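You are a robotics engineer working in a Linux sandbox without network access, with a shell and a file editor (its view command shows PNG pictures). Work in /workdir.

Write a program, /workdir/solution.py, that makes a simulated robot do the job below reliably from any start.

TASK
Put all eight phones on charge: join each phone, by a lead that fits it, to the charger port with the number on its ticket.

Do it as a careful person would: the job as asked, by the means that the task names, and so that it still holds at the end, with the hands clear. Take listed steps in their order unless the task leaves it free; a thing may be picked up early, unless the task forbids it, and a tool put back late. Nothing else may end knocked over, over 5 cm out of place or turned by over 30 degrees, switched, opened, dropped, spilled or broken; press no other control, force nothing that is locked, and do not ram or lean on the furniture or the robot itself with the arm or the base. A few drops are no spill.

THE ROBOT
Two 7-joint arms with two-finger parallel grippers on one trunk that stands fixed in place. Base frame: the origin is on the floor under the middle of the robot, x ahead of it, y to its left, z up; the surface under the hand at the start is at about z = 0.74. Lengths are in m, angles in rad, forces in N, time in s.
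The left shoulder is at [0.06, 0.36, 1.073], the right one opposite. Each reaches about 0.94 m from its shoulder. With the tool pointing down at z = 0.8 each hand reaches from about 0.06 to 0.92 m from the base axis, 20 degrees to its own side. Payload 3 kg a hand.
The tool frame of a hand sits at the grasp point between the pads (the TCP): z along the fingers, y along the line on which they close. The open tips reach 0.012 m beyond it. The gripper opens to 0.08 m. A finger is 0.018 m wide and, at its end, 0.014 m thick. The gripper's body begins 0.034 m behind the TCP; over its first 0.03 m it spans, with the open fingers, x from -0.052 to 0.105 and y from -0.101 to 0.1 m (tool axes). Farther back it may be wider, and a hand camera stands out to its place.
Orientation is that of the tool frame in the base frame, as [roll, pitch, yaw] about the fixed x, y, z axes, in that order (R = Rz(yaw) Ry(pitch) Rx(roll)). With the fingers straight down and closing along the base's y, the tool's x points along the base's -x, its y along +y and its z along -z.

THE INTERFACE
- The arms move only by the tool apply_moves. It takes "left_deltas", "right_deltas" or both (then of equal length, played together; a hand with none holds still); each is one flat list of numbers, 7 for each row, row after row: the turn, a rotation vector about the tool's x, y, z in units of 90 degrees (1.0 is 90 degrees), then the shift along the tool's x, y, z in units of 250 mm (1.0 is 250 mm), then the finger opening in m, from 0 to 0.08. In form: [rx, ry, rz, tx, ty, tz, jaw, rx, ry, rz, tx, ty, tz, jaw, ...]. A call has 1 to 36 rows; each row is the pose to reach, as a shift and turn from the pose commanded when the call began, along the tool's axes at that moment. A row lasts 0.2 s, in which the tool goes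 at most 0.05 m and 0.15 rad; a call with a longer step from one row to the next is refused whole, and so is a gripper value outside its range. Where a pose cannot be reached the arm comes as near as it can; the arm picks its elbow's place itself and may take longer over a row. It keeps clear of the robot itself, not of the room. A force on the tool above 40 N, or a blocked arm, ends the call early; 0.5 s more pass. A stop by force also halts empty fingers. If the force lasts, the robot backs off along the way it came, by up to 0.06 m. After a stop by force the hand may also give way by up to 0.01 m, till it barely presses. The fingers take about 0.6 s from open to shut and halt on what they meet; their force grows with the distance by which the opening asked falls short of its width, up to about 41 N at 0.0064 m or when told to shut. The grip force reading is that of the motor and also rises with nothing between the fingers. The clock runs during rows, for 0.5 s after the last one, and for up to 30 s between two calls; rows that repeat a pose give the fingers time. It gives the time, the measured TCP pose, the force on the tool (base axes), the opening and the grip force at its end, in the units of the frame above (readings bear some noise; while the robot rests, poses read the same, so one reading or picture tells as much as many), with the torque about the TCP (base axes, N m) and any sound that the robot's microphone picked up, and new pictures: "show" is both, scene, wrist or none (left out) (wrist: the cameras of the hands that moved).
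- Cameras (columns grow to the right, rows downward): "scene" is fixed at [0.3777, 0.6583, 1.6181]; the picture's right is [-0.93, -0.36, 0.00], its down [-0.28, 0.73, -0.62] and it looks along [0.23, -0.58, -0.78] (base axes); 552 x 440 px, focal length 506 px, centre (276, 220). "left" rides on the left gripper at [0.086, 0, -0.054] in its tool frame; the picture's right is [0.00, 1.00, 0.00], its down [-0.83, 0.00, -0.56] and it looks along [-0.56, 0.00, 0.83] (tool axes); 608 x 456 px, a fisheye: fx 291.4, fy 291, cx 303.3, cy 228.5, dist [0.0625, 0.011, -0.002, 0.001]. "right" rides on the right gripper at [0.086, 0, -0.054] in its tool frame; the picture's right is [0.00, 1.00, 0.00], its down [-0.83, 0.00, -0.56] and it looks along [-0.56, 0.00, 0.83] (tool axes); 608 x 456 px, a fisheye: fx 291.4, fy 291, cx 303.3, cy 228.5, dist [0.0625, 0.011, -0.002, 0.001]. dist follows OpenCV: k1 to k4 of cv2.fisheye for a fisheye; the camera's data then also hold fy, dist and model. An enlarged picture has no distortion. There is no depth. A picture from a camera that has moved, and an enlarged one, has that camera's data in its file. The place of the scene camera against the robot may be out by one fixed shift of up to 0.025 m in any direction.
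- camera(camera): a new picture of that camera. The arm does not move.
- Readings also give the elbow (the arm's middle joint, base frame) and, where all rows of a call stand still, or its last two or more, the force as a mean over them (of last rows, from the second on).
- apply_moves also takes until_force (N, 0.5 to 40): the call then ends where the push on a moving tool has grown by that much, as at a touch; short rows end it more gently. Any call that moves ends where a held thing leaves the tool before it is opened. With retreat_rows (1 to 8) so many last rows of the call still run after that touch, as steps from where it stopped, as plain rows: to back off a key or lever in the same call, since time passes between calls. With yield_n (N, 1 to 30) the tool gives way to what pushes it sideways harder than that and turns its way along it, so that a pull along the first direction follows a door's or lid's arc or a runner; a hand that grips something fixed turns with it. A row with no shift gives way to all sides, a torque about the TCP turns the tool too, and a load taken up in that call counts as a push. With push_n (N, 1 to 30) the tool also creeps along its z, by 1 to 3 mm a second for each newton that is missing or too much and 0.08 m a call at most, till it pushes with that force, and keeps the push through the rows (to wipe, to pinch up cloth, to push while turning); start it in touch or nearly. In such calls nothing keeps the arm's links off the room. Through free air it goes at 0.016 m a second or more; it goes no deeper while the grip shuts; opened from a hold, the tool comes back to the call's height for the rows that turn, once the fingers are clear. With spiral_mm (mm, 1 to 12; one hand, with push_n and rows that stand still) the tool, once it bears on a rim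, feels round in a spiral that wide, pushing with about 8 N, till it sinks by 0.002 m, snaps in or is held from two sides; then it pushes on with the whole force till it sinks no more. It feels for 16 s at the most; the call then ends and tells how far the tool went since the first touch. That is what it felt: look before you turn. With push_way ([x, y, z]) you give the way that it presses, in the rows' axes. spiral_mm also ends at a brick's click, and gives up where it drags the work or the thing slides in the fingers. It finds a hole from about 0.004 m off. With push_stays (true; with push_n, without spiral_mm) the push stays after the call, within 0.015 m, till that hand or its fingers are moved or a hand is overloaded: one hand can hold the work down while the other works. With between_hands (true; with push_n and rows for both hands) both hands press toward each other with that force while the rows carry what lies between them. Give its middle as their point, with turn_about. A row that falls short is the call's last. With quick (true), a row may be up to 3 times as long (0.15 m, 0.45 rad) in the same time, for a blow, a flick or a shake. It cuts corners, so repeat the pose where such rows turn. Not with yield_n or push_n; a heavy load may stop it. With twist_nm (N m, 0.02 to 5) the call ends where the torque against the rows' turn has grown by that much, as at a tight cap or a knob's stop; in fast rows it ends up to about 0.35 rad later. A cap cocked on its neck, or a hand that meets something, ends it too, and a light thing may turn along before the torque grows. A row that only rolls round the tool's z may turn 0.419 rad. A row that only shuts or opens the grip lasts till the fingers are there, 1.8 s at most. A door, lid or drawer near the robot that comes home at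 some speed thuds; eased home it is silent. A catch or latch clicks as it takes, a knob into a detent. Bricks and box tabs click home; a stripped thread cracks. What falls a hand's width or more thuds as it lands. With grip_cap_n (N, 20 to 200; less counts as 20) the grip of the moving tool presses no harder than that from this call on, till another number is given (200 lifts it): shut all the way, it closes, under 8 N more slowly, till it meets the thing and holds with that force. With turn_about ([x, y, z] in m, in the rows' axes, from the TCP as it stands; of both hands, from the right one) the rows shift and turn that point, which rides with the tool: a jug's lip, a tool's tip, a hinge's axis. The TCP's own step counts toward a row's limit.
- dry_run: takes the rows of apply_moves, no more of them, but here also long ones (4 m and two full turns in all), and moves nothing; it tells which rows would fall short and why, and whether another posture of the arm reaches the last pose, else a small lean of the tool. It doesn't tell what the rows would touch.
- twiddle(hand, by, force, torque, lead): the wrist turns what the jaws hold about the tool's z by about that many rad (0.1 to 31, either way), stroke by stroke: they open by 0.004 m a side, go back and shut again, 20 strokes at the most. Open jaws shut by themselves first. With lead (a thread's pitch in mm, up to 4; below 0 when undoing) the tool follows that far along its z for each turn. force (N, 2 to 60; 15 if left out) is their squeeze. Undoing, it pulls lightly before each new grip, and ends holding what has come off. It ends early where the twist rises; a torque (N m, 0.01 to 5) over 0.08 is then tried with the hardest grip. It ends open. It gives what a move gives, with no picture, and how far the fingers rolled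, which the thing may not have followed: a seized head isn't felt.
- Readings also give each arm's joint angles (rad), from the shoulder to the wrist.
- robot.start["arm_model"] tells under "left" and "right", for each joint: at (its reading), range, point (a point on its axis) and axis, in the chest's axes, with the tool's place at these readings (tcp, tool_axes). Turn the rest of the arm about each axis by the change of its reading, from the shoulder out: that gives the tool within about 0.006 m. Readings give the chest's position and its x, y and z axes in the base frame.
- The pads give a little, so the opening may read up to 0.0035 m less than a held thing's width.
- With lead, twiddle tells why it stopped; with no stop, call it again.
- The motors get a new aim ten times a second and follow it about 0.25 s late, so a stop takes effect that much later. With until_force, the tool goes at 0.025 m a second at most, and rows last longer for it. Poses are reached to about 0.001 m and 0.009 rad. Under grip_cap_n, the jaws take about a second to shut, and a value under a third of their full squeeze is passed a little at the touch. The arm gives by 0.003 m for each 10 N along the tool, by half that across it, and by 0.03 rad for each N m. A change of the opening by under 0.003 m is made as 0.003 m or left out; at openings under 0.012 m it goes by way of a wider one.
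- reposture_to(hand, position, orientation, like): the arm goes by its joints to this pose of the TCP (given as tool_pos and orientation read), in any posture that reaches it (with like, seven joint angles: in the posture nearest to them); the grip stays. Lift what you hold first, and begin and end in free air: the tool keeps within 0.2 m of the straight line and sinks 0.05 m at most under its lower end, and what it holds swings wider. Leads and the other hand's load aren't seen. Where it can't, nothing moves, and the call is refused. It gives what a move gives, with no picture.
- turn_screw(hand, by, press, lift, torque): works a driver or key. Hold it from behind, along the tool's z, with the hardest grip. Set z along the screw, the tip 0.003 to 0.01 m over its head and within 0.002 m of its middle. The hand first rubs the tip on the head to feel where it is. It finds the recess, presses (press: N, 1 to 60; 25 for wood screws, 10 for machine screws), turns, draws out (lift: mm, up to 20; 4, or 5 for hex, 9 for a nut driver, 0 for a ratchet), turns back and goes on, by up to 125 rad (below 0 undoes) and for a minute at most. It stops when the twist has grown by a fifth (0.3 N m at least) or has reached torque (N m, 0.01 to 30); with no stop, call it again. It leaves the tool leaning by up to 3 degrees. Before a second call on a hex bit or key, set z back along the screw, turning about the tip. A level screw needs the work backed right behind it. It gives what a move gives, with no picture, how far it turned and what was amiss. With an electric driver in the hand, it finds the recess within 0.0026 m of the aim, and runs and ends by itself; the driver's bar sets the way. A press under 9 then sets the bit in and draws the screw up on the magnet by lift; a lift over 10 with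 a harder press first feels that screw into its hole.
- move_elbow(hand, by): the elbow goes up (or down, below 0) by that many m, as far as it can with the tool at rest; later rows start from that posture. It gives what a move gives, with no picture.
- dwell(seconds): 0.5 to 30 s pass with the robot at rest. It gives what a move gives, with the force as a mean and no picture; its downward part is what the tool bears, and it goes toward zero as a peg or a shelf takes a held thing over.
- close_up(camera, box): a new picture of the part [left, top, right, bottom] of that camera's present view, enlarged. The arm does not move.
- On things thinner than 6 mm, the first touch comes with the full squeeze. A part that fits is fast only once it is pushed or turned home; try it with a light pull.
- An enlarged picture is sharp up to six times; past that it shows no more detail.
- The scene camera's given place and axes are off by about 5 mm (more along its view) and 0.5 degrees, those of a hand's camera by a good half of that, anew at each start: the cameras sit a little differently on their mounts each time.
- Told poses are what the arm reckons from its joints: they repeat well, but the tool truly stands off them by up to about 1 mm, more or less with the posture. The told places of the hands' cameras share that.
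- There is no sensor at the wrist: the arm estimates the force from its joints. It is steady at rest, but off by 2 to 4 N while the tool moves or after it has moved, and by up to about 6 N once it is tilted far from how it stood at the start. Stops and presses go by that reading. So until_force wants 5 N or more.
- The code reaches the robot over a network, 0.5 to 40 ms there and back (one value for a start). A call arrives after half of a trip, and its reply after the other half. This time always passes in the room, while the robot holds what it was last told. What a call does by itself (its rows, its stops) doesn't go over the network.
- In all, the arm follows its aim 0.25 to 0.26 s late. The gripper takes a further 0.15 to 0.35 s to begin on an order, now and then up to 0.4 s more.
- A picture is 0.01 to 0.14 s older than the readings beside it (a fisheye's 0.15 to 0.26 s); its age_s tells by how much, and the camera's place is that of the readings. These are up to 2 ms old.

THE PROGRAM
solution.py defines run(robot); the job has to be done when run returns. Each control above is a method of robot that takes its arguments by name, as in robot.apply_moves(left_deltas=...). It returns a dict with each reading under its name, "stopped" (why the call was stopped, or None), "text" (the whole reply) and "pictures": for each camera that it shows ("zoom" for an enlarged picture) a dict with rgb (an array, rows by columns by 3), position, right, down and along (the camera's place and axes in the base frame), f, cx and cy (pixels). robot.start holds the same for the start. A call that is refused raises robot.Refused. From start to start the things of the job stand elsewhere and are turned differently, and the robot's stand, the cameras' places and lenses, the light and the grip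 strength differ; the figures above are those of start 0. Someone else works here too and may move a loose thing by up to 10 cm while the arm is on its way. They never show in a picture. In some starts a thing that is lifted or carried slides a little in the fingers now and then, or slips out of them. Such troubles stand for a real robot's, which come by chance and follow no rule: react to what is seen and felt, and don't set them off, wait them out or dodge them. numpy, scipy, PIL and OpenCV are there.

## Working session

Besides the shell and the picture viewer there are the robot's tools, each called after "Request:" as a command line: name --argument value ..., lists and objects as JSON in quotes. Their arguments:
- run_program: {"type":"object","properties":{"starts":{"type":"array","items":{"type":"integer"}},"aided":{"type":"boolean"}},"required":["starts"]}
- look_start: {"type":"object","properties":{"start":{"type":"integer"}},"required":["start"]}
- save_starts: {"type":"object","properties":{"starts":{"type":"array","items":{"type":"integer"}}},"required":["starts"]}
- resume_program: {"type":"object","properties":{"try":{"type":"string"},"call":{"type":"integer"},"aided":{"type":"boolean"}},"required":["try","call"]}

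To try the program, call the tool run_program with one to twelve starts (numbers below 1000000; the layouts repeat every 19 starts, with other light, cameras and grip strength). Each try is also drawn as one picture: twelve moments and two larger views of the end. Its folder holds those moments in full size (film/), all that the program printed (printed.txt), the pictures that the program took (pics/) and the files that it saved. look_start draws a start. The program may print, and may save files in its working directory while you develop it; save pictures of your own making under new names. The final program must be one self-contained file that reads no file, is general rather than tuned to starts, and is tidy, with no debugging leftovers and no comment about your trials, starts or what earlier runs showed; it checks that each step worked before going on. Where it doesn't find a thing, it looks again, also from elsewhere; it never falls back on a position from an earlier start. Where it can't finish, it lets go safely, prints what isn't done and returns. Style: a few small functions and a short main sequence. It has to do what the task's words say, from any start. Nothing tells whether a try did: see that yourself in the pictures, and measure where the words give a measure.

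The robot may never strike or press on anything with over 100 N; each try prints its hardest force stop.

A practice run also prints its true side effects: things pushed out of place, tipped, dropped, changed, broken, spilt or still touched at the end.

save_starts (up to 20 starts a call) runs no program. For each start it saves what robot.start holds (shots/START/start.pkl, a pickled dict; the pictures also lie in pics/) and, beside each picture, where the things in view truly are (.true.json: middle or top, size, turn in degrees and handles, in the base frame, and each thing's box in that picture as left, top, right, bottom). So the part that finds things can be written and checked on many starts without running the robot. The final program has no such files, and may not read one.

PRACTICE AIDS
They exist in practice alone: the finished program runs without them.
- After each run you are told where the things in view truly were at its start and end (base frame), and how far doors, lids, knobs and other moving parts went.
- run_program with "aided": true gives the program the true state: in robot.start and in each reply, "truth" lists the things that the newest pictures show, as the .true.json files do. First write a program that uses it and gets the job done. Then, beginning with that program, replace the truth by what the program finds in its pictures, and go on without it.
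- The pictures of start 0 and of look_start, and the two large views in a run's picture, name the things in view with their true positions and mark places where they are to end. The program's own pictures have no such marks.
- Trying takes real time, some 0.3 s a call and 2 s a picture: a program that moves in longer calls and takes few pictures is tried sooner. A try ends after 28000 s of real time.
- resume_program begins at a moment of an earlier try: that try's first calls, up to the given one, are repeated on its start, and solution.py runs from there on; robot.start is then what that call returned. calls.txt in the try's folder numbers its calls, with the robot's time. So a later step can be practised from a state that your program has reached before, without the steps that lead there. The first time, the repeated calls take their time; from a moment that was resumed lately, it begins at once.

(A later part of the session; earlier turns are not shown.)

```bash
cd /workdir; cat src/g_job.py src/dev_log.py src/dev_main.py; cat lg.py dv.py show.py sub.py callof.py dport.py load.py
```

```text
# ---------------------------------------------------------------- the job

STEPS = 30      # the most looks and moves spent on one side at a time
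EMPTY = {'A': 0.6, 'C': 0.3, 'round': 0.15}     # how plainly a port shows at least when no plug is in it


class Phone:
    """A phone, and for the two ends of its lead: their kinds of plug, their ports and whether they sit in them."""

    def __init__(self, number, socket, port):
        self.number, self.kinds = int(number), KINDS[:2] if socket == 'C' else KINDS[2:]
        self.ports, self.seated = (CHARGER_PORTS[number - 1], port), [False, False]


def find_phones(arm, numbers):
    """The phones on this arm's side: the upper row first, as finished leads come to lie over it."""
    phones = []
    slots = [4, 5, 0, 1] if arm.side > 0 else [7, 6, 3, 2]
    arm.go(SLOTS[slots[0]] + [-0.05, 0, 0.15], tool_axes())
    for slot in slots:
        arm.go(SLOTS[slot] + [-0.05, 0, 0.06], tool_axes(), rest=2)
        view = arm.look(SLOTS[slot] + 0.006 * UP, 0.03)
        finds = {name: find_port(view, SLOTS[slot] + height * UP, name) for name, height in PORT_HEIGHTS.items()}
        name = 'C' if finds['C'][1] > max(finds['round'][1], 0.27) else 'round'
        note('phone', view, slot); print('phone', numbers[slot], name, finds[name][0], [round(float(f[1]), 2) for f in finds.values()])  # dev
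        phones.append(Phone(numbers[slot], name, finds[name][0]))
    park(arm)
    return phones


def check_ports(arm, helper, phones):
    """Look at the ports that ought to hold a plug: strike off those that stand empty, and plug in anew what sits askew."""
    askew, arm.jaw = [], 0.08
    arm.rise(0.18)
    arm.go(np.array([-0.02, arm.side * 0.08, 0.2]), tool_axes(0, 0.2), rest=2)
    for phone, end in product(phones, (0, 1)):
        kind, port = phone.kinds[end], phone.ports[end]
        if phone.seated[end]:
            view = arm.look(port - [BODY, 0, 0], 0.032)
            seen, score = find_port(view, port, kind.name)
            note('check', view, port, kind.name, True); print('check', phone.number, end, round(score, 2), seen - port)  # dev
            if score > EMPTY[kind.name] and np.linalg.norm(seen - port) < 0.0025:
                print('STRUCK OFF', phone.number, end)  # dev
                phone.seated[end] = False
            elif sits_askew(view, kind, port):
                print('ASKEW', phone.number, end)  # dev
                askew.append((phone, end))
    for phone, end in askew:
        hold = unplug(arm, phone, end)
        plug_in(arm, helper, regrip(arm, helper, hold, hold.lean), phone, end)


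def survey(arm, phones, former, tried):
    """Look at the table and make out the leads on it."""
    scene, anchors = look_down(arm), []
    for phone, end in product(phones, (0, 1)):
        if phone.seated[end] and not all(phone.seated):
            anchors.append(Plug(phone.kinds[end], *scene.low + scene.cells(phone.ports[end] - [BODY, 0, 0]) * scene.step, 0))
            anchors[-1].phone, anchors[-1].score = phone, 20
    table = Table(arm, scene, anchors, former, tried)
    note('over', arm.side, arm.views, table.plugs, table.leads, anchors, former)  # dev
    print('leads', round(arm.reply['time']), [(''.join('-' if not p else p.kind.name[0] + '!' * int(abs(p.roll) > 1) + '*' * bool(p.phone) for p in l.plugs), round(next(c for o in scene.offers for c, _, m in o if m is l) + 8 * sum(p.score for p in l.plugs if p))) for l in table.leads], len(table.plugs))  # dev
    return table


def too_early(phone, waiting):
    """How much better it is to leave this phone for later: most of all if its lead would run across an open upper port."""
    return 0.5 * waiting.index(phone) + 2.5 * any(other is not phone and other.ports[1][0] > 0.05
                                                  and abs(other.ports[1][1] - phone.ports[0][1]) < 0.012 for other in waiting)


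def choose(table, phones):
    """The lead to work on and the phone it is for: a begun lead first, then one that lies on top and is easy to grip."""
    waiting, choices = [phone for phone in phones if not any(phone.seated)], []
    for lead, burden in zip(table.leads, burdens(table.scene, table.leads)):
        begun = [plug.phone for plug in lead.plugs if plug and plug.phone]
        if begun:
            return lead, begun[0]
        cost = 3 * burden + sum(1.5 * table.tries(flat(plug.pos)) if plug else 5 for plug in lead.plugs) + table.awkward(lead)
        choices += [(cost + too_early(phone, waiting), lead, phone) for phone in waiting if phone.kinds[0].shade == lead.shade]
        print('choices', round(float(burden), 1), round(float(table.awkward(lead)), 1), round(float(cost), 1))  # dev
    if not choices:
        raise Failed('no lead for the remaining phones is in sight')
    return min(choices, key=lambda choice: choice[0])[1:]


def connect_charger(arm, helper, table, lead, phone, hold):
    """Lift the lead that is held by its charger end clear of the others, let it down on top of them and plug that end in."""
    hang_out(arm, table.free_place(lead, 1.5 * arm.side, phone.ports[0]) + 0.02 + 0.02j * arm.side, -arm.side)
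    plug_in(arm, helper, hold, phone, 0)


def connect(arm, helper, table, lead, phone, yaw):
    """Pick up the end of a lead that is to go in next and plug it in; if it can only be gripped askew, lay it straight."""
    end = int(phone.seated[0])
    plug = inspect(arm, lead.plugs[end], yaw)
    yaw = grip_yaw(arm, flat(plug.pos), plug.heading)
    if yaw is None:
        raise Failed('the hand has no room at the plug')
    skew, hold = abs(wrap(yaw - plug.heading)), take_plug(arm, plug, yaw, lean_for(arm, phone.ports[end]))
    if skew > 0.5:
        yaw = wrap(arm.side * end + np.pi * (skew > np.pi / 2))
        put_down(arm, table.free_place(lead, yaw, phone.ports[0] if end else None), yaw, hold.lean * (skew < np.pi / 2))
    elif end:
        lift_off(arm)
        plug_in(arm, helper, hold, phone, end)
    else:
        connect_charger(arm, helper, table, lead, phone, hold)


def start_over(arm, helper, table, lead, phone):
    """Lift a lead, out of its port or by its cable, till it hangs over the table, and lay it down anew."""
    print('fetch back', phone.seated)  # dev
    if phone.seated[0]:
        return connect_charger(arm, helper, table, lead, phone, unplug(arm, phone, 0))
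    if phone.seated[1]:
        unplug(arm, phone, 1)
    else:
        grips = table.cable_grips(lead, int(lead.plugs[0] is None))
        if not grips:
            raise Failed('a cable offers no place to grip it')
        take_cable(arm, table, *min(grips, key=lambda grip: grip[0])[2:])
    hang_out(arm, 0.16 + 0.4j * arm.side, 0)
    put_down(arm, table.free_place(lead, 0) - 0.04, 0)


def advance(arm, helper, table, lead, phone):
    """Plug in a lead's next end, or else lay it out so that this can be done; each try at one place takes another way."""
    end = int(phone.seated[0])
    plug = None if phone.seated[1] else lead.plugs[end]
    place = flat((plug or lead.plugs[1 - end]).pos)
    tries = table.tries(place)
    table.tried.append(place)
    yaw = grip_yaw(arm, place, plug.heading) if plug and on_table(plug.pos, 0.006) else None
    pull = table.plan_pull(lead, end) if plug and (yaw is None or tries or table.crowded(plug)) else None
    ways = (['grip'] * (yaw is not None) + ['pull'] * bool(pull))[::-1 if pull and table.crowded(plug) else 1]
    ways = (ways + ways)[:3 - end] + ['start over']
    way = ways[tries % len(ways)]
    print('way', way[:5], ways, tries, plug and plug.pos, plug and round(plug.heading, 2))  # dev
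    if way == 'grip':
        connect(arm, helper, table, lead, phone, yaw)
    elif way == 'pull':
        drag(arm, table, pull)
    else:
        start_over(arm, helper, table, lead, phone)


def unfinished(phones):
    return [phone for phone in phones if not all(phone.seated)]


def charge_side(arm, helper, phones):
    """Connect these phones, looking at the table anew before each step and at the ports when a plug pops or all are in."""
    leads, tried = [], []
    for _ in range(STEPS):
        try:
            if arm.heard('pop') or not unfinished(phones):
                check_ports(arm, helper, phones)
                if not unfinished(phones):
                    break
            if _ > DEV_STEPS: break  # dev
            table = survey(arm, phones, leads, tried)
            leads, seated = table.leads, np.sum([phone.seated for phone in phones])
            advance(arm, helper, table, *choose(table, phones))
            if np.sum([phone.seated for phone in phones]) > seated:
                tried.clear()
        except Failed as failure:
            print(f'{failure}; looking again')
            give_up(arm)
    rackview(arm)  # dev
    park(arm)


def run(robot):
    sounds = []
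    left, right = Arm(robot, 'left', sounds), Arm(robot, 'right', sounds)
    locate_rack([left, right])
    numbers = calibrate([left, right])
    save_state([left, right], numbers)  # dev
    sides = [(left, right, find_phones(left, numbers)), (right, left, find_phones(right, numbers))]
    for side in sides + sides[:1]:
        if side is sides[0] and DEV_ONCE and any(p.seated[0] for p in sides[1][2]) and unfinished(side[2]): break  # dev
        charge_side(*side)
    undone = [phone.number for *_, phones in sides for phone in unfinished(phones)]
    print(f'Not on charge: tickets {undone}' if undone else 'All eight phones are on charge.')

# ================= development only
import pickle, json, time, copy
np.set_printoptions(precision=4, suppress=True, linewidth=170)
LOG = []; _snd = []
DEV_STEPS = 17; DEV_ONCE = True
_zooms = [0]
_vinit = View.__init__
def _vi(self, picture, arm):
    _vinit(self, picture, arm); self.index = _zooms[0]; _zooms[0] += 1
View.__init__ = _vi
View.__getstate__ = lambda self: {k: v for k, v in self.__dict__.items() if k != 'rgb'}
def note(tag, *data):
    LOG.append((tag,) + tuple(copy.deepcopy(d) if isinstance(d, (list, Plug)) and not (isinstance(d, list) and d and isinstance(d[0], View)) else d for d in data))
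    with open('out.txt', 'a') as f: f.write('#%d ' % (len(LOG) - 1) if tag in ('over', 'port') else '')
def dump():
    class P(pickle.Pickler):
        def persistent_id(self, o):
            if isinstance(o, View): return ('view', {k: v for k, v in o.__dict__.items() if k != 'rgb'})
            if isinstance(o, Kind): return ('kind', KINDS.index(o))
            if isinstance(o, Lead): return ('lead', tuple(o))
            if isinstance(o, Phone): return ('phone', o.number)
            if type(o).__module__ == View.__module__ and hasattr(o, '__dict__') and not isinstance(o, type):
                return ('obj', type(o).__name__, {k: v for k, v in o.__dict__.items() if k not in ('robot', 'lens', 'reply')})
    with open('log.pkl', 'wb') as f: P(f).dump(LOG)
Kind.__deepcopy__ = lambda self, memo: self
_out = []
def print(*a):
    _out.append(' '.join(str(x) for x in a))
    with open('out.txt', 'a') as f: f.write(_out[-1] + '\n')
def save_state(arms, extra=None):
    pickle.dump(([(a.origin, a.frame, a.mount_error, a.mount_pos, a.mount_axes, {k: v for k, v in a.lens.items()}) for a in arms], extra), open('state.pkl', 'wb'))
def load_state(robot, run):
    st, extra = pickle.load(open('/workdir/runs/%s/state.pkl' % run, 'rb')); arms = []
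    for name, (o, f, e, mp, ma, lens) in zip(('left', 'right'), st):
        a = Arm.__new__(Arm); a.robot, a.name, a.side = robot, name, 1 if name == 'left' else -1
        a.reply, a.lens, a.mount_error, a.mount_pos, a.mount_axes = robot.start, lens, e, mp, ma
        a.sounds = _snd; a.posture = [0.056, -0.356, -0.014, 2.199, -0.005, 1.299, 0.044]; a.use_frame(o, f); a.jaw = round(a.width, 3); arms.append(a)
    return arms, extra
def rackview(arm):
    arm.jaw = 0.08; arm.rise(0.22)
    arm.move(np.array([0.12, arm.side * 0.1, 0.36]), tool_axes(0, -0.25), rest=2)
    note('rackview', arm.look([[x, arm.side * y, z] for x, z in ((-0.14, 0), (0.23, 0.14)) for y in (-0.06, 0.25)]))
_play = Arm.play
def _p(self, rows, **o):
    r = _play(self, rows, **o); _calls[0] += 1
    hs = [l for l in r['text'].splitlines() if l.startswith('heard') and 'snap' not in l]
    if hs or (r['stopped'] and not o): print('  !!', round(r['time'], 1), self.name, self.pos, r['stopped'], hs)
    return r
_calls = [0]
Arm.play = _p
_run = run
def run(robot):
    try: _run(robot)
    finally: dump()
import sys,re,glob
# compact log: one line per step
for r in sys.argv[1:]:
  for d in sorted(glob.glob(f'/workdir/runs/{r}'+('' if 'start' in r else '_*'))):
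    print('#####',d.split('/')[-1]); line=''
    for l in open(d+'/out.txt'):
        l=l.strip(); m=re.match(r'(#\d+) leads (\d+) (\[.*\]) (\d+)',l)
        if m:
            print(line); line=f"{m[1]} t{m[2]} "+','.join(re.findall(r"'([^']*)'",m[3]))
        elif l.startswith(('phone','choices','down','check','seated')): 
            if l.startswith('down') and 'True' in l: line+=' dn'+re.findall(r'-?[\d.]+',l)[2]
        elif l.startswith('way'):
            m=re.search(r'\] \d+ \[ ?(\S+) +(\S+) .*\] (\S+)',l); line+=' '+l.split()[1].upper()+(f'({float(m[1]):.2f},{float(m[2]):.2f},{m[3]})' if m else '')
        elif l.startswith('close'):
            m=re.search(r'hd (\S+) yaw (\S+) roll (\S+) pitch (\S+) low (\S+) score (\S+)',l); sk=float(m[2])-float(m[1])
            line+=f' {l.split()[1][0]}'+(f' sk{sk:.1f}' if abs(sk)>.06 else '')+(f' r{m[3]}' if abs(float(m[3]))>.06 else '')+(f' p{m[4]}' if abs(float(m[4]))>.06 else '')+(f' low{m[5]}' if abs(float(m[5]))>1.3 else '')+(f' s{m[6]}' if float(m[6])<.6 else '')
        elif l.startswith('width'): line+=' w'+l.split()[1]
        elif ' port ' in l and l.startswith('#'): line+=' '+l.split()[0]+(' L'+l.split('lift ')[1].split()[0] if 'lift' in l else '')
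        elif l.startswith('hang'): line+=' h'+l[6:-2]
        elif l.startswith('push'):
            if 'snap' not in l: line+=' NOSNAP'+re.findall(r'\[([^\]]*)\]',l)[0].split()[0]
        elif l.startswith('drag'):
            v=[complex(a.replace(' ','')) for a in re.findall(r'-?[\d.]+ *[+-][\d.]+ *j',l)]; line+=f' c{v[0].real:.0f} {v[1].real:.2f},{v[1].imag:.2f}>{v[3].real:.2f},{v[3].imag:.2f}'
        elif l.startswith('cable'): line+=' cw'+str(round(float(l.split()[2])*1e3,1))
        elif l.startswith('== in'): line+=' IN'+''.join(l.split()[2:4])
        elif l.startswith('helper width'): line+=' hw'+l.split()[2]
        elif l.startswith('helper'): line+=' H'+('!'+l[7:l.index(']')+1] if 'True' in l else '')
        elif l.startswith('turned'): pass
        elif l.startswith('regripped'): line+=' rw'+l.split()[1]
        elif l.startswith('put'): line+=' put'
        else: line+=' | '+l.replace('; looking again','').replace('the fingers did not close on','no grip on')[:110]
    print(line)
from show import *
# dv.py run:idx,idx ... -> tiles
ims=[];lab=[]
k=float(sys.argv[1]); cols=int(sys.argv[2])
for a in sys.argv[3:]:
    r,ix=a.split(':'); L=load(R(r))
    for n in map(int,ix.split(',')):
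        e=L[n]
        if e[0]=='over':
            d=next((x for x in L[n+1:n+3] if x[0] in ('drag','over')),None); d=d if d and d[0]=='drag' else None
            ims.append(draw(omap(e),e[3],[getattr(l,'path',l) for l in e[4]]+([S.spot(np.array([d[1],d[3]]))] if d else []),scale=0.6*k,marks=[S.spot(d[1])] if d else []))
        else: ims.append(up(e[1],k))
        lab.append(f'{r[-2:]}:{n}')
tile(ims,cols,labels=lab)
from dplugs import *
import sys
S.note=lambda *a:None
def omap(e,step=0.0005):
    ys=np.sort(e[1]*np.array([0.1 if len(e)<7 else -0.03,0.57])); return S.Map(e[2],[-0.21,ys[0]],[0.3,ys[1]])
def up(v,k=1.0): return np.ascontiguousarray(cv2.resize(bgr(v.rgb)[::-1,::-1],None,fx=k,fy=k,interpolation=cv2.INTER_AREA))
def R(name): return sorted(glob.glob(f'/workdir/runs/{name}'+('' if 'start' in name else '*')))[0]
if __name__=='__main__':
    L=load(R(sys.argv[1])); tags=sys.argv[2].split(','); ims=[]; lab=[]
    k=float(sys.argv[4]) if len(sys.argv)>4 else 0.7
    lo,hi=(map(int,sys.argv[5].split(':')) if len(sys.argv)>5 else (0,9999))
    for n,e in enumerate(L):
        if e[0] not in tags or not lo<=n<hi: continue
        if e[0]=='over':
            d=next((x for x in L[n+1:n+3] if x[0] in ('drag','over')),None); d=d if d and d[0]=='drag' else None
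            ims.append(draw(omap(e),e[3],[getattr(l,'path',l) for l in e[4]]+([S.spot(np.array([d[1],d[3]]))] if d else []),scale=0.6*k,marks=[S.spot(d[1])] if d else []))
        else: ims.append(up(e[1],k))
        lab.append(n)
    tile(ims,int(sys.argv[3]),labels=lab)
def sub(path, *pairs):
    s=open(path).read()
    for a,b in pairs:
        assert s.count(a)==1,(path,a,s.count(a))
        s=s.replace(a,b)
    open(path,'w').write(s)
from show import *
# callof.py run idx -> the call number of that logged picture
r=R(sys.argv[1]); L=load(r); calls=[l.split() for l in open(r+'/calls.txt') if 'close_up' in l]
for n in map(int,sys.argv[2:]):
    e=L[n]; v=e[2][0] if e[0]=='over' else e[1]
    print(n,e[0],calls[v.index][:2], e[3:] if e[0]=='port' else '')
from show import *
def held(e):
    _, view, kind, pos, axes, middle, port = e
    return S.Plug(kind, *(pos + axes @ middle)[:2], 0, 0, 0, (pos + axes @ middle)[2])
def over(e, k=0.6, plug=None):
    view=e[1]; im=bgr(view.rgb).copy(); p=plug or held(e)
    for shade,c in p.parts():
        cv2.polylines(im,[cv2.convexHull(np.int32(view.project(c)*16))],True,(0,0,255),1,cv2.LINE_AA,shift=4)
    im=im[::-1,::-1]; h,w=im.shape[:2]; im=im[int(h*.15):,int(w*.25):int(w*.75)]
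    return np.ascontiguousarray(cv2.resize(im,None,fx=k,fy=k,interpolation=cv2.INTER_AREA))
if __name__=='__main__':
    ims=[];lab=[]
    for a in sys.argv[3:]:
        r,ix=a.split(':'); L=load(R(r))
        for n in map(int,ix.split(',')): ims.append(over(L[n],float(sys.argv[1]))); lab.append(f'{r[-2:]}:{n}')
    tile(ims,int(sys.argv[2]),labels=lab)
import pickle, glob, cv2, numpy as np, types, os
from tile import tile
np.set_printoptions(precision=4, suppress=True, linewidth=170)
S = types.ModuleType('S')
for f in sorted(glob.glob('/workdir/src/[a-h]_*.py')):
    exec(compile(open(f).read(), f, 'exec'), S.__dict__)
S.note=lambda *a:None
class LazyView(S.View):
    def __init__(self): pass
    def __getattr__(self, k):
        if k == 'rgb':
            self.rgb = np.ascontiguousarray(cv2.imread(self.path)[:, :, ::-1]); return self.rgb
        raise AttributeError(k)
def load(run):
    run = glob.glob(run)[0] if not os.path.isdir(run) else run
    zs = sorted(glob.glob(run + '/pics/*_zoom.png'), key=lambda f: int(os.path.basename(f).split('_')[0]))
    class U(pickle.Unpickler):
        def persistent_load(self, pid):
            if pid[0] == 'view':
                v = LazyView(); v.__dict__.update(pid[1]); v.path = zs[v.index] if v.index < len(zs) else None; return v
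            if pid[0] == 'lead': return S.Lead(*pid[1])
            if pid[0] == 'phone': return pid[1]
            if pid[0] == 'kind': return S.KINDS[pid[1]%4]
            o = object.__new__(getattr(S, pid[1])); o.__dict__.update(pid[2])
            if pid[1]=='Plug' and 'roll' not in o.__dict__: o.roll=o.pitch=0.
            return o
    return U(open(run + '/log.pkl', 'rb')).load()
def bgr(a): return np.ascontiguousarray(np.clip(a, 0, 255).astype(np.uint8)[..., ::-1])
def survey(i): return load(glob.glob(f'/workdir/runs/00[678]_start{i}')[0])
```

View /workdir/start0/pics/000_scene.png

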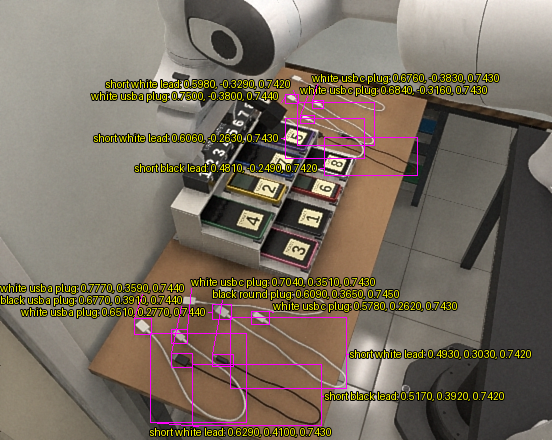

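```bash
cd /workdir; cp -r src src_v5; ls runs | tail -30; python lg.py 030_start24 030_start32 | cut -c1-260
```

```text
026_start19
026_start2
026_start3
026_start5
026_start7
027_start5
028_start1
028_start11
028_start2
028_start6
029_start2
030_start23
030_start24
030_start25
030_start26
030_start27
030_start28
030_start29
030_start30
030_start31
030_start32
030_start33
030_start34
031_start2
032_start32
033_start32
034_start32
035_start32
036_start32
037_start32
##### 030_start24

#8 t76 AC,AC,AC,Ar GRIP(0.10,0.37,-0.37) A w15.2 h0.14+0.4 #11 IN40
#13 t118 AC,AC,A*C,Ar GRIP(0.10,0.37,1.62) C w11.2 #15 L-2.2 IN41
#17 t155 AC,AC,Ar PULL(0.27,0.45,-0.09) c1 0.23,0.45>0.16,0.34 cw2.2
#19 t183 AC,AC,Ar GRIP(0.22,0.35,0.21) A s0.51 w15.2 h0.12+0.4 #22 IN20
#24 t338 AC,AC,A*r GRIP(0.10,0.39,1.93) r sk-0.1 r-0.54 s0.35 w8.7 #26 L-2.6 H hw8.4 rw8.7 #29 L-3.2 H hw8.4 rw8.7 #32 L-3.2 | the round plug for ticket 2 did not snap in put
#33 t564 AC,AC,A*r GRIP(0.08,0.37,0.51) r r0.08 s0.35 w8.7 #35 L-0.6 NOSNAP1. NOSNAP5.9 #37 L1.0 NOSNAP13.2 NOSNAP13.2 H hw9.3 rw8.7 #41 L-6.4 | the round plug for ticket 2 did not snap in put
#42 t718 AC,AC,A*r PULL(0.08,0.36,0.53) c2 0.08,0.31>-0.06,0.24 cw1.9
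#44 t748 AC,AC,A*r GRIP(-0.04,0.27,-0.01) r s0.35 w8.7 #46 L-1.0 NOSNAP0.9 NOSNAP6.1 #48 L-0.6 NOSNAP13.2 NOSNAP13.3 H hw9.3 rw8.7 #52 L-5.6 | the round plug for ticket 2 did not snap in put
#53 t861 AC,AC,A*r GRIP(0.07,0.34,-0.1) r r-0.60 p0.20 s0.37 dn2. w8.7 #55 L2.4 H![ 0.5 -3.   3.9] hw8.4 rw8.7 #58 L-6.8 H hw8.4 rw8.7 | !! 958.0 left [0.0591 0.2008 0.2004] None ['heard: thud, thud'] #61 L-3.8 | the round plug for ticket 2 did not snap in put
#62 t987 A-,AC,AC,A*r PULL(0.07,0.35,0.14) c13 0.05,0.29>0.04,0.22 cw2.5
#64 t1014 A-,AC,AC,A*r GRIP(0.03,0.28,0.69) r r0.83 s0.32 dn2.2 w11.8 #66 L-0.3 NOSNAP2.6 NOSNAP5.4 #68 L-4.6 H hw8.7 rw8.7 #71 L-3.4 | the round plug for ticket 2 did not snap in put
#72 t1164 A-,A-,AC,AC,A!-,A*r GRIP(-0.06,0.12,-3.02) r sk3.2 r-1.05 p-0.18 low-2.8 s0.06 | the plug is no longer where it was seen
#74 t1186 A-,AC,AC,-r,A*r GRIP(-0.06,0.12,-0.39) r sk-0.1 r0.76 p0.20 low-2.3 s0.09 | the plug is no longer where it was seen
#76 t1207 A-,AC,AC,A*r GRIP(0.07,0.31,-0.72) r r0.95 p0.08 s0.35 dn3.5 w8.7 #78 L1.6 H hw9.0 rw8.7 #81 L-3.0 H hw8.7 rw8.7 #84 L-3.2 | the round plug for ticket 2 did not snap in put
#85 t1330 A-,AC,AC,A*r PULL(0.06,0.32,-0.29) c1 0.02,0.32>-0.06,0.30 cw1.9
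#87 t1357 A-,AC,AC,A*r GRIP(-0.03,0.27,0.11) r r-0.15 s0.35 w8.7 #89 L-1.0 NOSNAP1.1 NOSNAP6.1 #91 L1.0 NOSNAP13.2 NOSNAP13.3 H hw9.3 rw8.7 #95 L-5.8 | the round plug for ticket 2 did not snap in put
#96 t1470 A-,AC,AC,A*r START(0.07,0.33,-0.17) | fetch back [True, False] | unplug [-0.6 -0.1 -0.2] 0.0152 | !! 1486.9 left [0.183  0.0799 0.144 ] None ['heard: pop'] h0.12+0.39 #99 IN20
#104 t1520 A-,AC,AC,A*r PULL(0.13,0.29,0.37) c3 0.10,0.26>-0.04,0.32 cw2.5
#107 t1554 AC,AC,AC,Ar GRIP(0.12,-0.41,-0.35) A w15.2 h0.12-0.39 #110 IN50
#112 t1601 AC,AC,A*C,Ar GRIP(0.10,-0.37,-1.52) C w11.2 #114 L-0.8 IN51
#116 t1643 AC,AC,Ar GRIP(0.21,-0.30,-0.09) A w15.2 h0.12-0.4 #119 IN70
#121 t1690 AC,A*C,Ar GRIP(0.11,-0.36,-1.2) C w11.2 #123 L-0.8 IN71
#125 t1732 AC,Ar START(0.24,-0.25,-0.34) | fetch back [False, False] | a cable offers no place to grip it
#126 t1742 AC,Ar START(0.24,-0.25,-0.34) | fetch back [False, False] | a cable offers no place to grip it
#127 t1752 AC,Ar START(0.24,-0.25,-0.34) | fetch back [False, False] | a cable offers no place to grip it
#128 t1762 AC,Ar PULL(0.08,-0.22,-0.34) c3 -0.03,-0.18>-0.06,-0.34 cw1.9
#130 t1790 AC,Ar GRIP(0.03,-0.27,0.74) A r0.07 s0.44 dn2.7 w14.9 h0.12-0.4 #133 IN60
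#135 t1835 AC,A*r GRIP(0.10,-0.41,-1.59) r low-1.5 s0.41 w8.7 #137 L-1.4 H hw8.7 rw8.7 #140 L-1.0 IN61
#142 t1918 AC START(0.14,-0.23,-0.56) | fetch back [False, False] | a cable offers no place to grip it
#143 t1928 AC START(0.14,-0.23,-0.56) | fetch back [False, False] | a cable offers no place to grip it
#144 t1936 AC START(0.14,-0.23,-0.56) | fetch back [False, False] | a cable offers no place to grip it
#145 t1946 AC START(0.14,-0.23,-0.56) | fetch back [False, False] | a cable offers no place to grip it
#146 t1954 AC START(0.14,-0.23,-0.56) | fetch back [False, False] | a cable offers no place to grip it
#147 t1963 AC START(0.14,-0.23,-0.56) | fetch back [False, False] | a cable offers no place to grip it
#148 t1971 AC START(0.14,-0.23,-0.56) | fetch back [False, False] | a cable offers no place to grip it
#149 t1980 AC START(0.14,-0.23,-0.57) | fetch back [False, False] | a cable offers no place to grip it | Not on charge: tickets [2, 3, 1, 8]
##### 030_start32

#8 t80 AC,AC,AC,Ar PULL(0.23,0.28,-0.17) c2 0.09,0.30>0.12,0.42 cw2.1
#10 t104 AC,AC,AC,A!C!,Ar PULL(0.20,0.32,-1.14) c22 0.10,0.43>-0.02,0.32 cw2.4
#12 t134 AC,AC,AC,Ar PULL(0.14,0.32,-0.14) c12 0.09,0.33>-0.06,0.44 cw1.9
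#14 t163 AC,AC,AC,Ar GRIP(-0.01,0.43,-0.18) A w15.1 h0.18+0.35 #17 IN40
#19 t293 AC,AC,A*C,Ar GRIP(0.12,0.30,1.14) C w11.1 #21 L-2.0 IN41
#23 t380 AC,AC,Ar GRIP(0.20,0.38,0.0) A w15.1 h0.13+0.44 #26 IN10
#28 t427 A*C,Ar PULL(0.12,0.34,-1.22) c3 0.08,0.42>0.00,0.34 cw1.6
#30 t453 A*C!,Ar PULL(0.00,0.37,-1.59) c2 0.00,0.41>0.10,0.44 cw1.6
#32 t540 A*C!,Ar GRIP(0.07,0.40,-2.19) C r1.56 w6.1 H hw6.1 rw11.1 #36 L0.8 IN11
#38 t651 A-,Ar GRIP(0.11,0.38,-0.22) A s0.49 w15.1 h0.11+0.4 #41 IN20
#43 t697 A-,A*r GRIP(0.06,0.31,3.08) r sk-3.1 p-0.11 s0.31 w8.5 put
#45 t731 A-,A*r PULL(0.08,0.37,1.76) c1 0.09,0.33>0.10,0.28 cw1.8
#47 t756 A-,A*r GRIP(0.07,0.33,2.14) r sk-0.2 r1.37 p-0.22 s0.36 w8.5 #49 L-1.2 NOSNAP16.5 NOSNAP16.4 #51 L-1.4 H hw8.5 rw8.5 #54 L-0.4 NOSNAP16.5 NOSNAP16.5 | the round plug for ticket 2 did not snap in put
#56 t869 A-,A*r PULL(0.07,0.36,0.34) c1 0.04,0.29>0.04,0.22 cw0.0 | no grip on the cable alone
#58 t890 A-,A*r GRIP(0.07,0.36,0.34) r p-0.09 s0.33 dn7.6 | a finger came down on something
#60 t910 A-,A*r START(0.07,0.35,0.34) | fetch back [True, False] | unplug [-1.1 -1.   3.9] 0.0149 | !! 926.1 left [0.1819 0.0807 0.1437] None ['heard: pop'] h0.12+0.37 #63 NOSNAP-0.3 NOSNAP3.1 H hw7.5 rw15.1 #67 NOSNAP2.9 NOSNAP2.8 | the A plug for ticket 2 di
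#73 t1020 A-,Ar GRIP(0.09,0.37,0.12) A r-0.33 p-0.53 s0.41 w16.3 h0.12+0.4 H hw7.6 rw15.1 #78 IN20
#80 t1093 A-,A*r GRIP(0.06,0.27,0.84) r sk0.2 r0.13 s0.37 w8.5 #82 L-1.2 NOSNAP17.8 NOSNAP17.8 #84 L-1.2 NOSNAP17.2 NOSNAP17.2 H hw8.5 rw8.5 #88 L-0.2 NOSNAP16.7 NOSNAP16.6 | the round plug for ticket 2 did not snap in put
#91 t1268 AC,AC,AC,Ar GRIP(0.14,-0.42,-0.31) A w15.0 h0.18-0.41 #94 IN50
#96 t1316 AC,AC,A*C,Ar GRIP(0.16,-0.39,-1.38) C w11.1 #98 L0.2 IN51
#100 t1358 AC,AC,Ar GRIP(0.19,-0.33,-0.05) A w15.1 h0.12-0.4 #103 IN70
#105 t1405 AC,A*C,Ar GRIP(0.09,-0.41,-1.47) C w10.9 #107 L0.4 IN71
#109 t1447 AC,Ar GRIP(0.15,-0.29,-0.17) A sk0.2 w15.1 h0.12-0.4 #112 IN80
#114 t1491 A*C,Ar PULL(0.12,-0.42,-1.48) c4 0.11,-0.38>0.14,-0.32 cw1.3
#116 t1518 A*C,Ar GRIP(0.15,-0.36,-1.08) C w11.1 #118 L2.8 IN81
#120 t1558 Ar GRIP(0.09,-0.33,1.49) A s0.53 w15.1 h0.12-0.4 #123 IN60
#125 t1604 A*r GRIP(0.09,-0.38,-1.57) r s0.39 w8.5 #127 L0.6 IN61 | Not on charge: tickets [2, 3]
```

```bash
cd /workdir; python lg.py 030_start30 | cut -c1-240; python dv.py 0.75 3 030_start32:23,28,30 030_start24:125,142,130
```

```text
##### 030_start30

#8 t79 AC,AC,AC,Ar GRIP(0.23,0.40,-0.3) A w15.0 h0.12+0.39 #11 NOSNAP0.5 NOSNAP1.2 H hw7.7 rw15.0 #15 IN40
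#17 t164 AC,AC,A*C,Ar GRIP(0.06,0.35,1.11) C w11.0 #19 L-0.6 IN41
#21 t200 AC,AC,Ar GRIP(0.20,0.46,0.1) A s0.50 w15.2 h0.12+0.4 #24 IN20
#26 t319 AC,AC,A*r GRIP(0.10,0.38,1.98) r sk-0.1 r1.49 s0.35 w8.8 #28 L0.8 NOSNAP3.4 NOSNAP5.5 #30 L1.6 H hw8.8 rw8.5 #33 L0.6 NOSNAP2.6 NOSNAP4.8 | the round plug for ticket 2 did not snap in put
#35 t524 AC,AC,A*r GRIP(0.07,0.35,0.43) r s0.34 w8.8 | not there [-10.6  -1.6   8.1] | not there [-12.    2.    2.2] H hw8.8 rw8.5 #39 L-1.4 NOSNAP8.1 NOSNAP7.9 | the round plug for ticket 2 did not snap in put
#41 t627 AC,AC,A*r GRIP(0.08,0.34,0.27) r r-0.19 s0.34 w11.5 | again 8.3 #43 L-2.2 H hw8.8 rw8.5 | not there [-10.2   4.4  -1.4] #46 L-1.4 NOSNAP7.9 NOSNAP7.8 | the round plug for ticket 2 did not snap in put
#48 t733 AC,AC,A*r START(0.08,0.35,0.24) | fetch back [True, False] | unplug [-0.1 -1.5  7. ] 0.0 | the plug did not come out of its port
#50 t757 AC,AC,A*r GRIP(0.07,0.35,0.29) r r1.03 p0.18 low1.4 s0.39 w12.0 #52 L-1.6 H hw12.0 rw12.3 #55 L-2.4 NOSNAP6.3 NOSNAP6.5 #57 L-5.4 | the round plug for ticket 2 did not snap in put
#58 t862 AC,AC,A*r PULL(0.07,0.33,0.21) c16 0.05,0.30>-0.02,0.30 cw2.5
#60 t890 AC,AC,A*r GRIP(0.01,0.31,0.05) r s0.38 w8.5 #62 L-0.6 NOSNAP16.9 NOSNAP16.9 #64 L-0.8 NOSNAP16.8 NOSNAP17. H hw8.5 rw8.5 #68 L-3.0 | the round plug for ticket 2 did not snap in put
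#69 t1050 AC,AC,A*r GRIP(0.07,0.31,-0.01) r p0.13 s0.38 w8.5 #71 L-1.0 NOSNAP14.6 NOSNAP15.3 #73 L-1.0 NOSNAP14.6 NOSNAP15. H hw8.5 rw8.5 #77 L-1.2 NOSNAP14.1 NOSNAP14.7 | the round plug for ticket 2 did not snap in put
#79 t1172 AC,AC,A*r PULL(0.07,0.31,0.03) c21 0.02,0.30>0.00,0.36 cw0.0 | no grip on the cable alone
#81 t1195 AC,AC,A*r START(0.07,0.31,0.13) | fetch back [True, False] | unplug [-0.1 -0.7  6.6] 0.0 | the plug did not come out of its port
#83 t1218 AC,AC,A*r GRIP(0.07,0.31,0.14) r r-0.62 s0.33 w12.0 #85 L3.8 H hw12.3 rw12.0 #88 L3.4 H hw12.3 rw12.0 #91 L3.6 | the round plug for ticket 2 did not snap in put
#92 t1338 AC,AC,A*r GRIP(0.08,0.35,0.56) r p-0.17 s0.33 w8.5 #94 L-0.8 NOSNAP14.4 NOSNAP14.7 #96 L-0.8 NOSNAP14.3 NOSNAP14.8 H hw8.8 rw8.5 #100 L-0.6 NOSNAP14.4 NOSNAP14.8 | the round plug for ticket 2 did not snap in put
#102 t1464 AC,AC,A*r PULL(0.08,0.35,0.6) c3 0.04,0.32>0.02,0.30 cw2.5
#104 t1490 AC,AC,A*r PULL(0.07,0.33,0.48) c9 0.02,0.30>-0.02,0.32 cw2.7 | no grip on the cable alone
#106 t1515 AC,AC,A*r START(0.07,0.33,0.46) | fetch back [True, False] | unplug [-0.   0.8  0.2] 0.0152 | !! 1530.8 left [0.1834 0.08   0.1435] None ['heard: pop'] h0.12+0.39 #109 NOSNAP1.1 NOSNAP4.4 H hw9.0 rw15.0 #113 NOSNAP3.6 IN20
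#119 t1621 AC,AC,AC,Ar GRIP(0.20,-0.35,-0.17) A w15.0 h0.12-0.39 #122 IN50
#124 t1669 AC,AC,A*C,Ar GRIP(0.09,-0.37,-1.54) C w11.0 #126 L-2.0 IN51
#128 t1711 AC,AC,Ar GRIP(0.22,-0.40,0.14) A w15.0 h0.12-0.4 #131 IN70
#133 t1759 AC,A*C!,Ar GRIP(0.10,-0.39,-1.54) C r1.53 w6.0 H hw6.0 rw11.0 #137 L-1.4 IN71
#139 t1836 AC,Ar PULL(0.24,-0.26,-0.06) c5 0.06,-0.26>-0.02,-0.40 cw1.8
#141 t1863 AC,Ar GRIP(0.13,-0.31,0.6) A w15.0 h0.12-0.4 #144 IN80
#146 t1911 A*C!,Ar GRIP(0.10,-0.39,-1.46) C r-1.57 w6.0 H hw6.0 rw11.2 #150 L-0.4 IN81
#152 t1986 Ar PULL(0.17,-0.22,-0.04) c4 -0.01,-0.21>-0.02,-0.42 cw2.0
#154 t2014 Ar GRIP(0.08,-0.27,0.93) A s0.47 w15.0 h0.12-0.4 #157 IN60
#159 t2059 A*r GRIP(0.14,-0.27,-0.66) r sk2.8 r0.32 s0.33 w8.8 put
#161 t2092 A*r GRIP(0.09,-0.34,-1.35) r r0.08 s0.38 w8.8 #163 L-1.4 H hw8.8 rw8.5 #166 L-4.0 H hw8.5 rw8.5 #169 L-1.8 IN61 | Not on charge: tickets [2, 3, 1]
```

View /workdir/view/t.png

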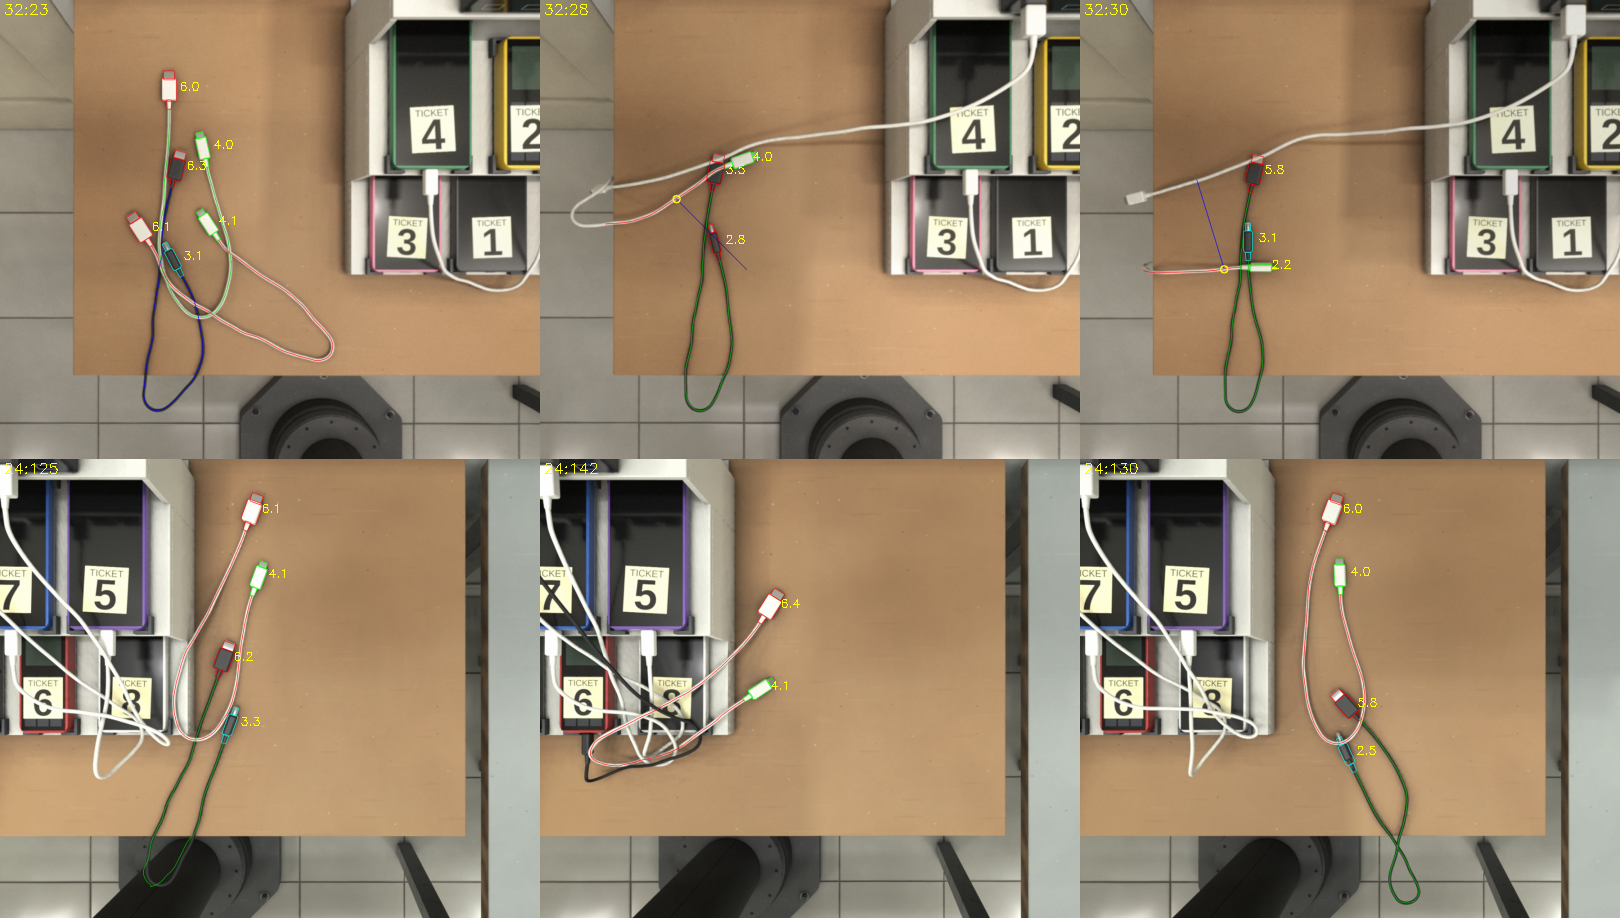

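```bash
cd /workdir; python dv.py 0.6 4 030_start30:20,24,28,33,39,46,55,62 
```

```text
(no output)
```

View /workdir/view/t.png

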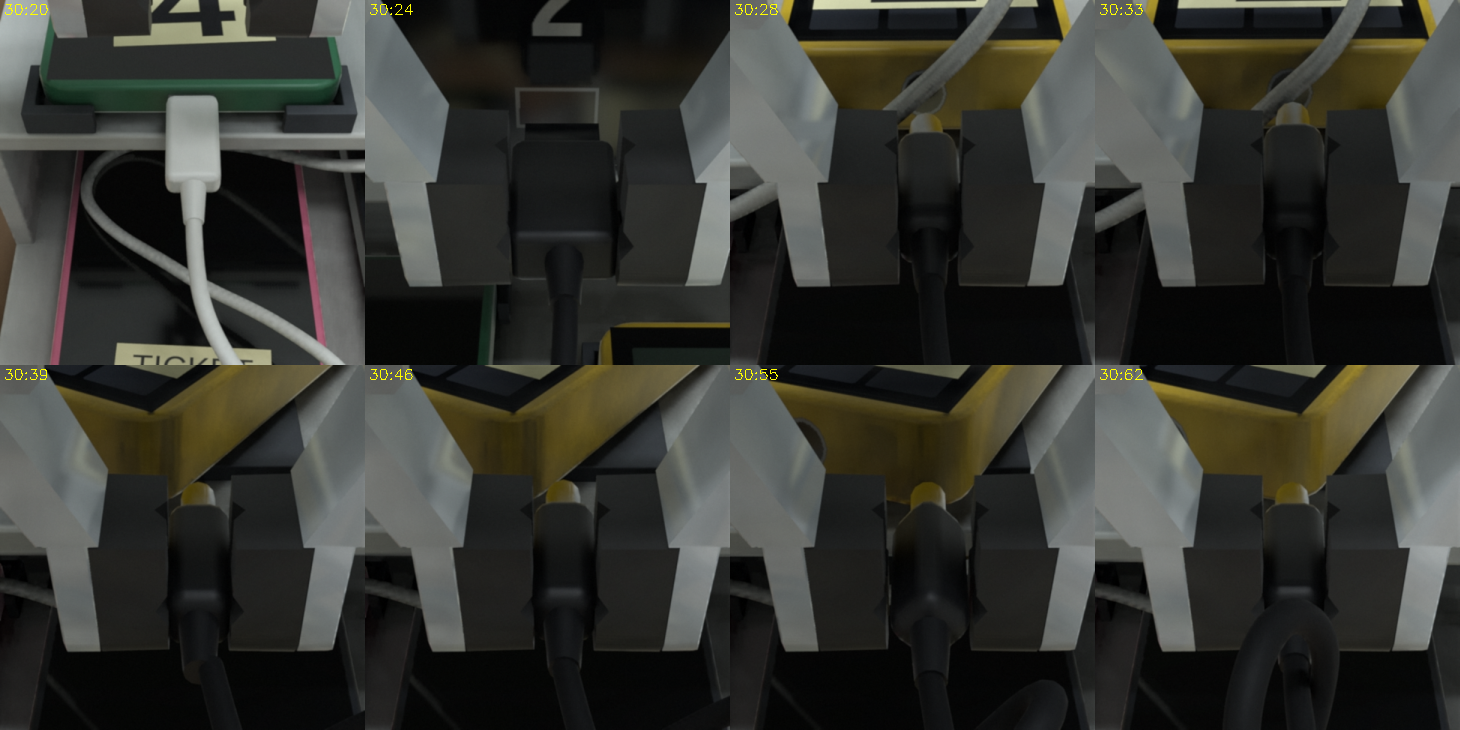

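```bash
cd /workdir; python dv.py 0.6 4 030_start30:26,29,30,34,35,25,21,27; grep -n "" runs/030_start30/out.txt | sed -n 42,75p | cut -c1-170
```

```text
42:choices 0.0 0.0 0.0
43:way grip ['grip', 'grip', 'start over'] 0 [0.2011 0.4618 0.004 ] 0.1
44:close A 1 at [0.2017 0.4629 0.0042] d [0.6 1.  0.2] hd 0.07 yaw 0.10 roll -0.02 pitch -0.01 low -0.7 score 0.50 [0.5, 0.5, 0.5, 0.5]
45:down [-0.5  0.3 -0.7] False depth 3.7
46:width 15.2 of 16.1
47:hang (0.12+0.4j)
48:#24 port A
49:push True [ 9.   0.9 -0.2] [-4.  4. -1.] ['heard: snap']
50:== in 2 0 315
51:#26 leads 319 [('AC', -3), ('AC', -2), ('A*r', 26)] 5
52:choices 1.0 1.5 4.5
53:choices 1.0 1.5 4.5
54:way grip ['grip', 'grip', 'start over'] 0 [0.0973 0.3842 0.0047] 1.98
55:close round 1 at [0.0987 0.3848 0.005 ] d [1.4 0.6 0.3] hd 1.99 yaw 1.90 roll 1.49 pitch 0.01 low -0.3 score 0.35 [0.35, 0.35]
56:down [-0.2 -0.2  0.3] False depth 4.3
57:width 8.8 of 10.1
58:#28 port [0.  4.4 5. ] 0.14 lift 0.8 0.0088
59:push True [3.4 0.6 0.5] [-4.  2.  2.] []
60:push True [ 5.5 -0.1 -0.6] [-4.  2.  1.] []
61:#30 port [0.  2.7 4.8] 0.13 lift 1.6 0.0085
62:helper [-0.2 -0.1  0.6] False roll 0.00
63:helper width 8.8
64:turned [ 0.1 -0.3 -0. ] width 8.8
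65:regripped 8.5
66:#33 port [0.  3.6 5. ] 0.16 lift 0.6 0.0085
67:push True [ 2.6  0.3 -0.1] [-3.  1.  0.] []
68:push True [ 4.8  0.1 -0.6] [-4.  4.  1.] []
69:the round plug for ticket 2 did not snap in; looking again
70:put (0.08+0.36j) 0.5 0.0
71:#35 leads 524 [('AC', 0), ('AC', -2), ('A*r', 27)] 5
72:choices 2.0 1.5 7.5
73:choices 2.0 1.5 7.5
74:way grip ['grip', 'grip', 'start over'] 0 [0.0717 0.3542 0.0047] 0.43
75:close round 1 at [0.0719 0.3548 0.0048] d [0.2 0.6 0.1] hd 0.43 yaw 0.43 roll 0.02 pitch -0.00 low -0.1 score 0.34 [0.34, 0.34]
```

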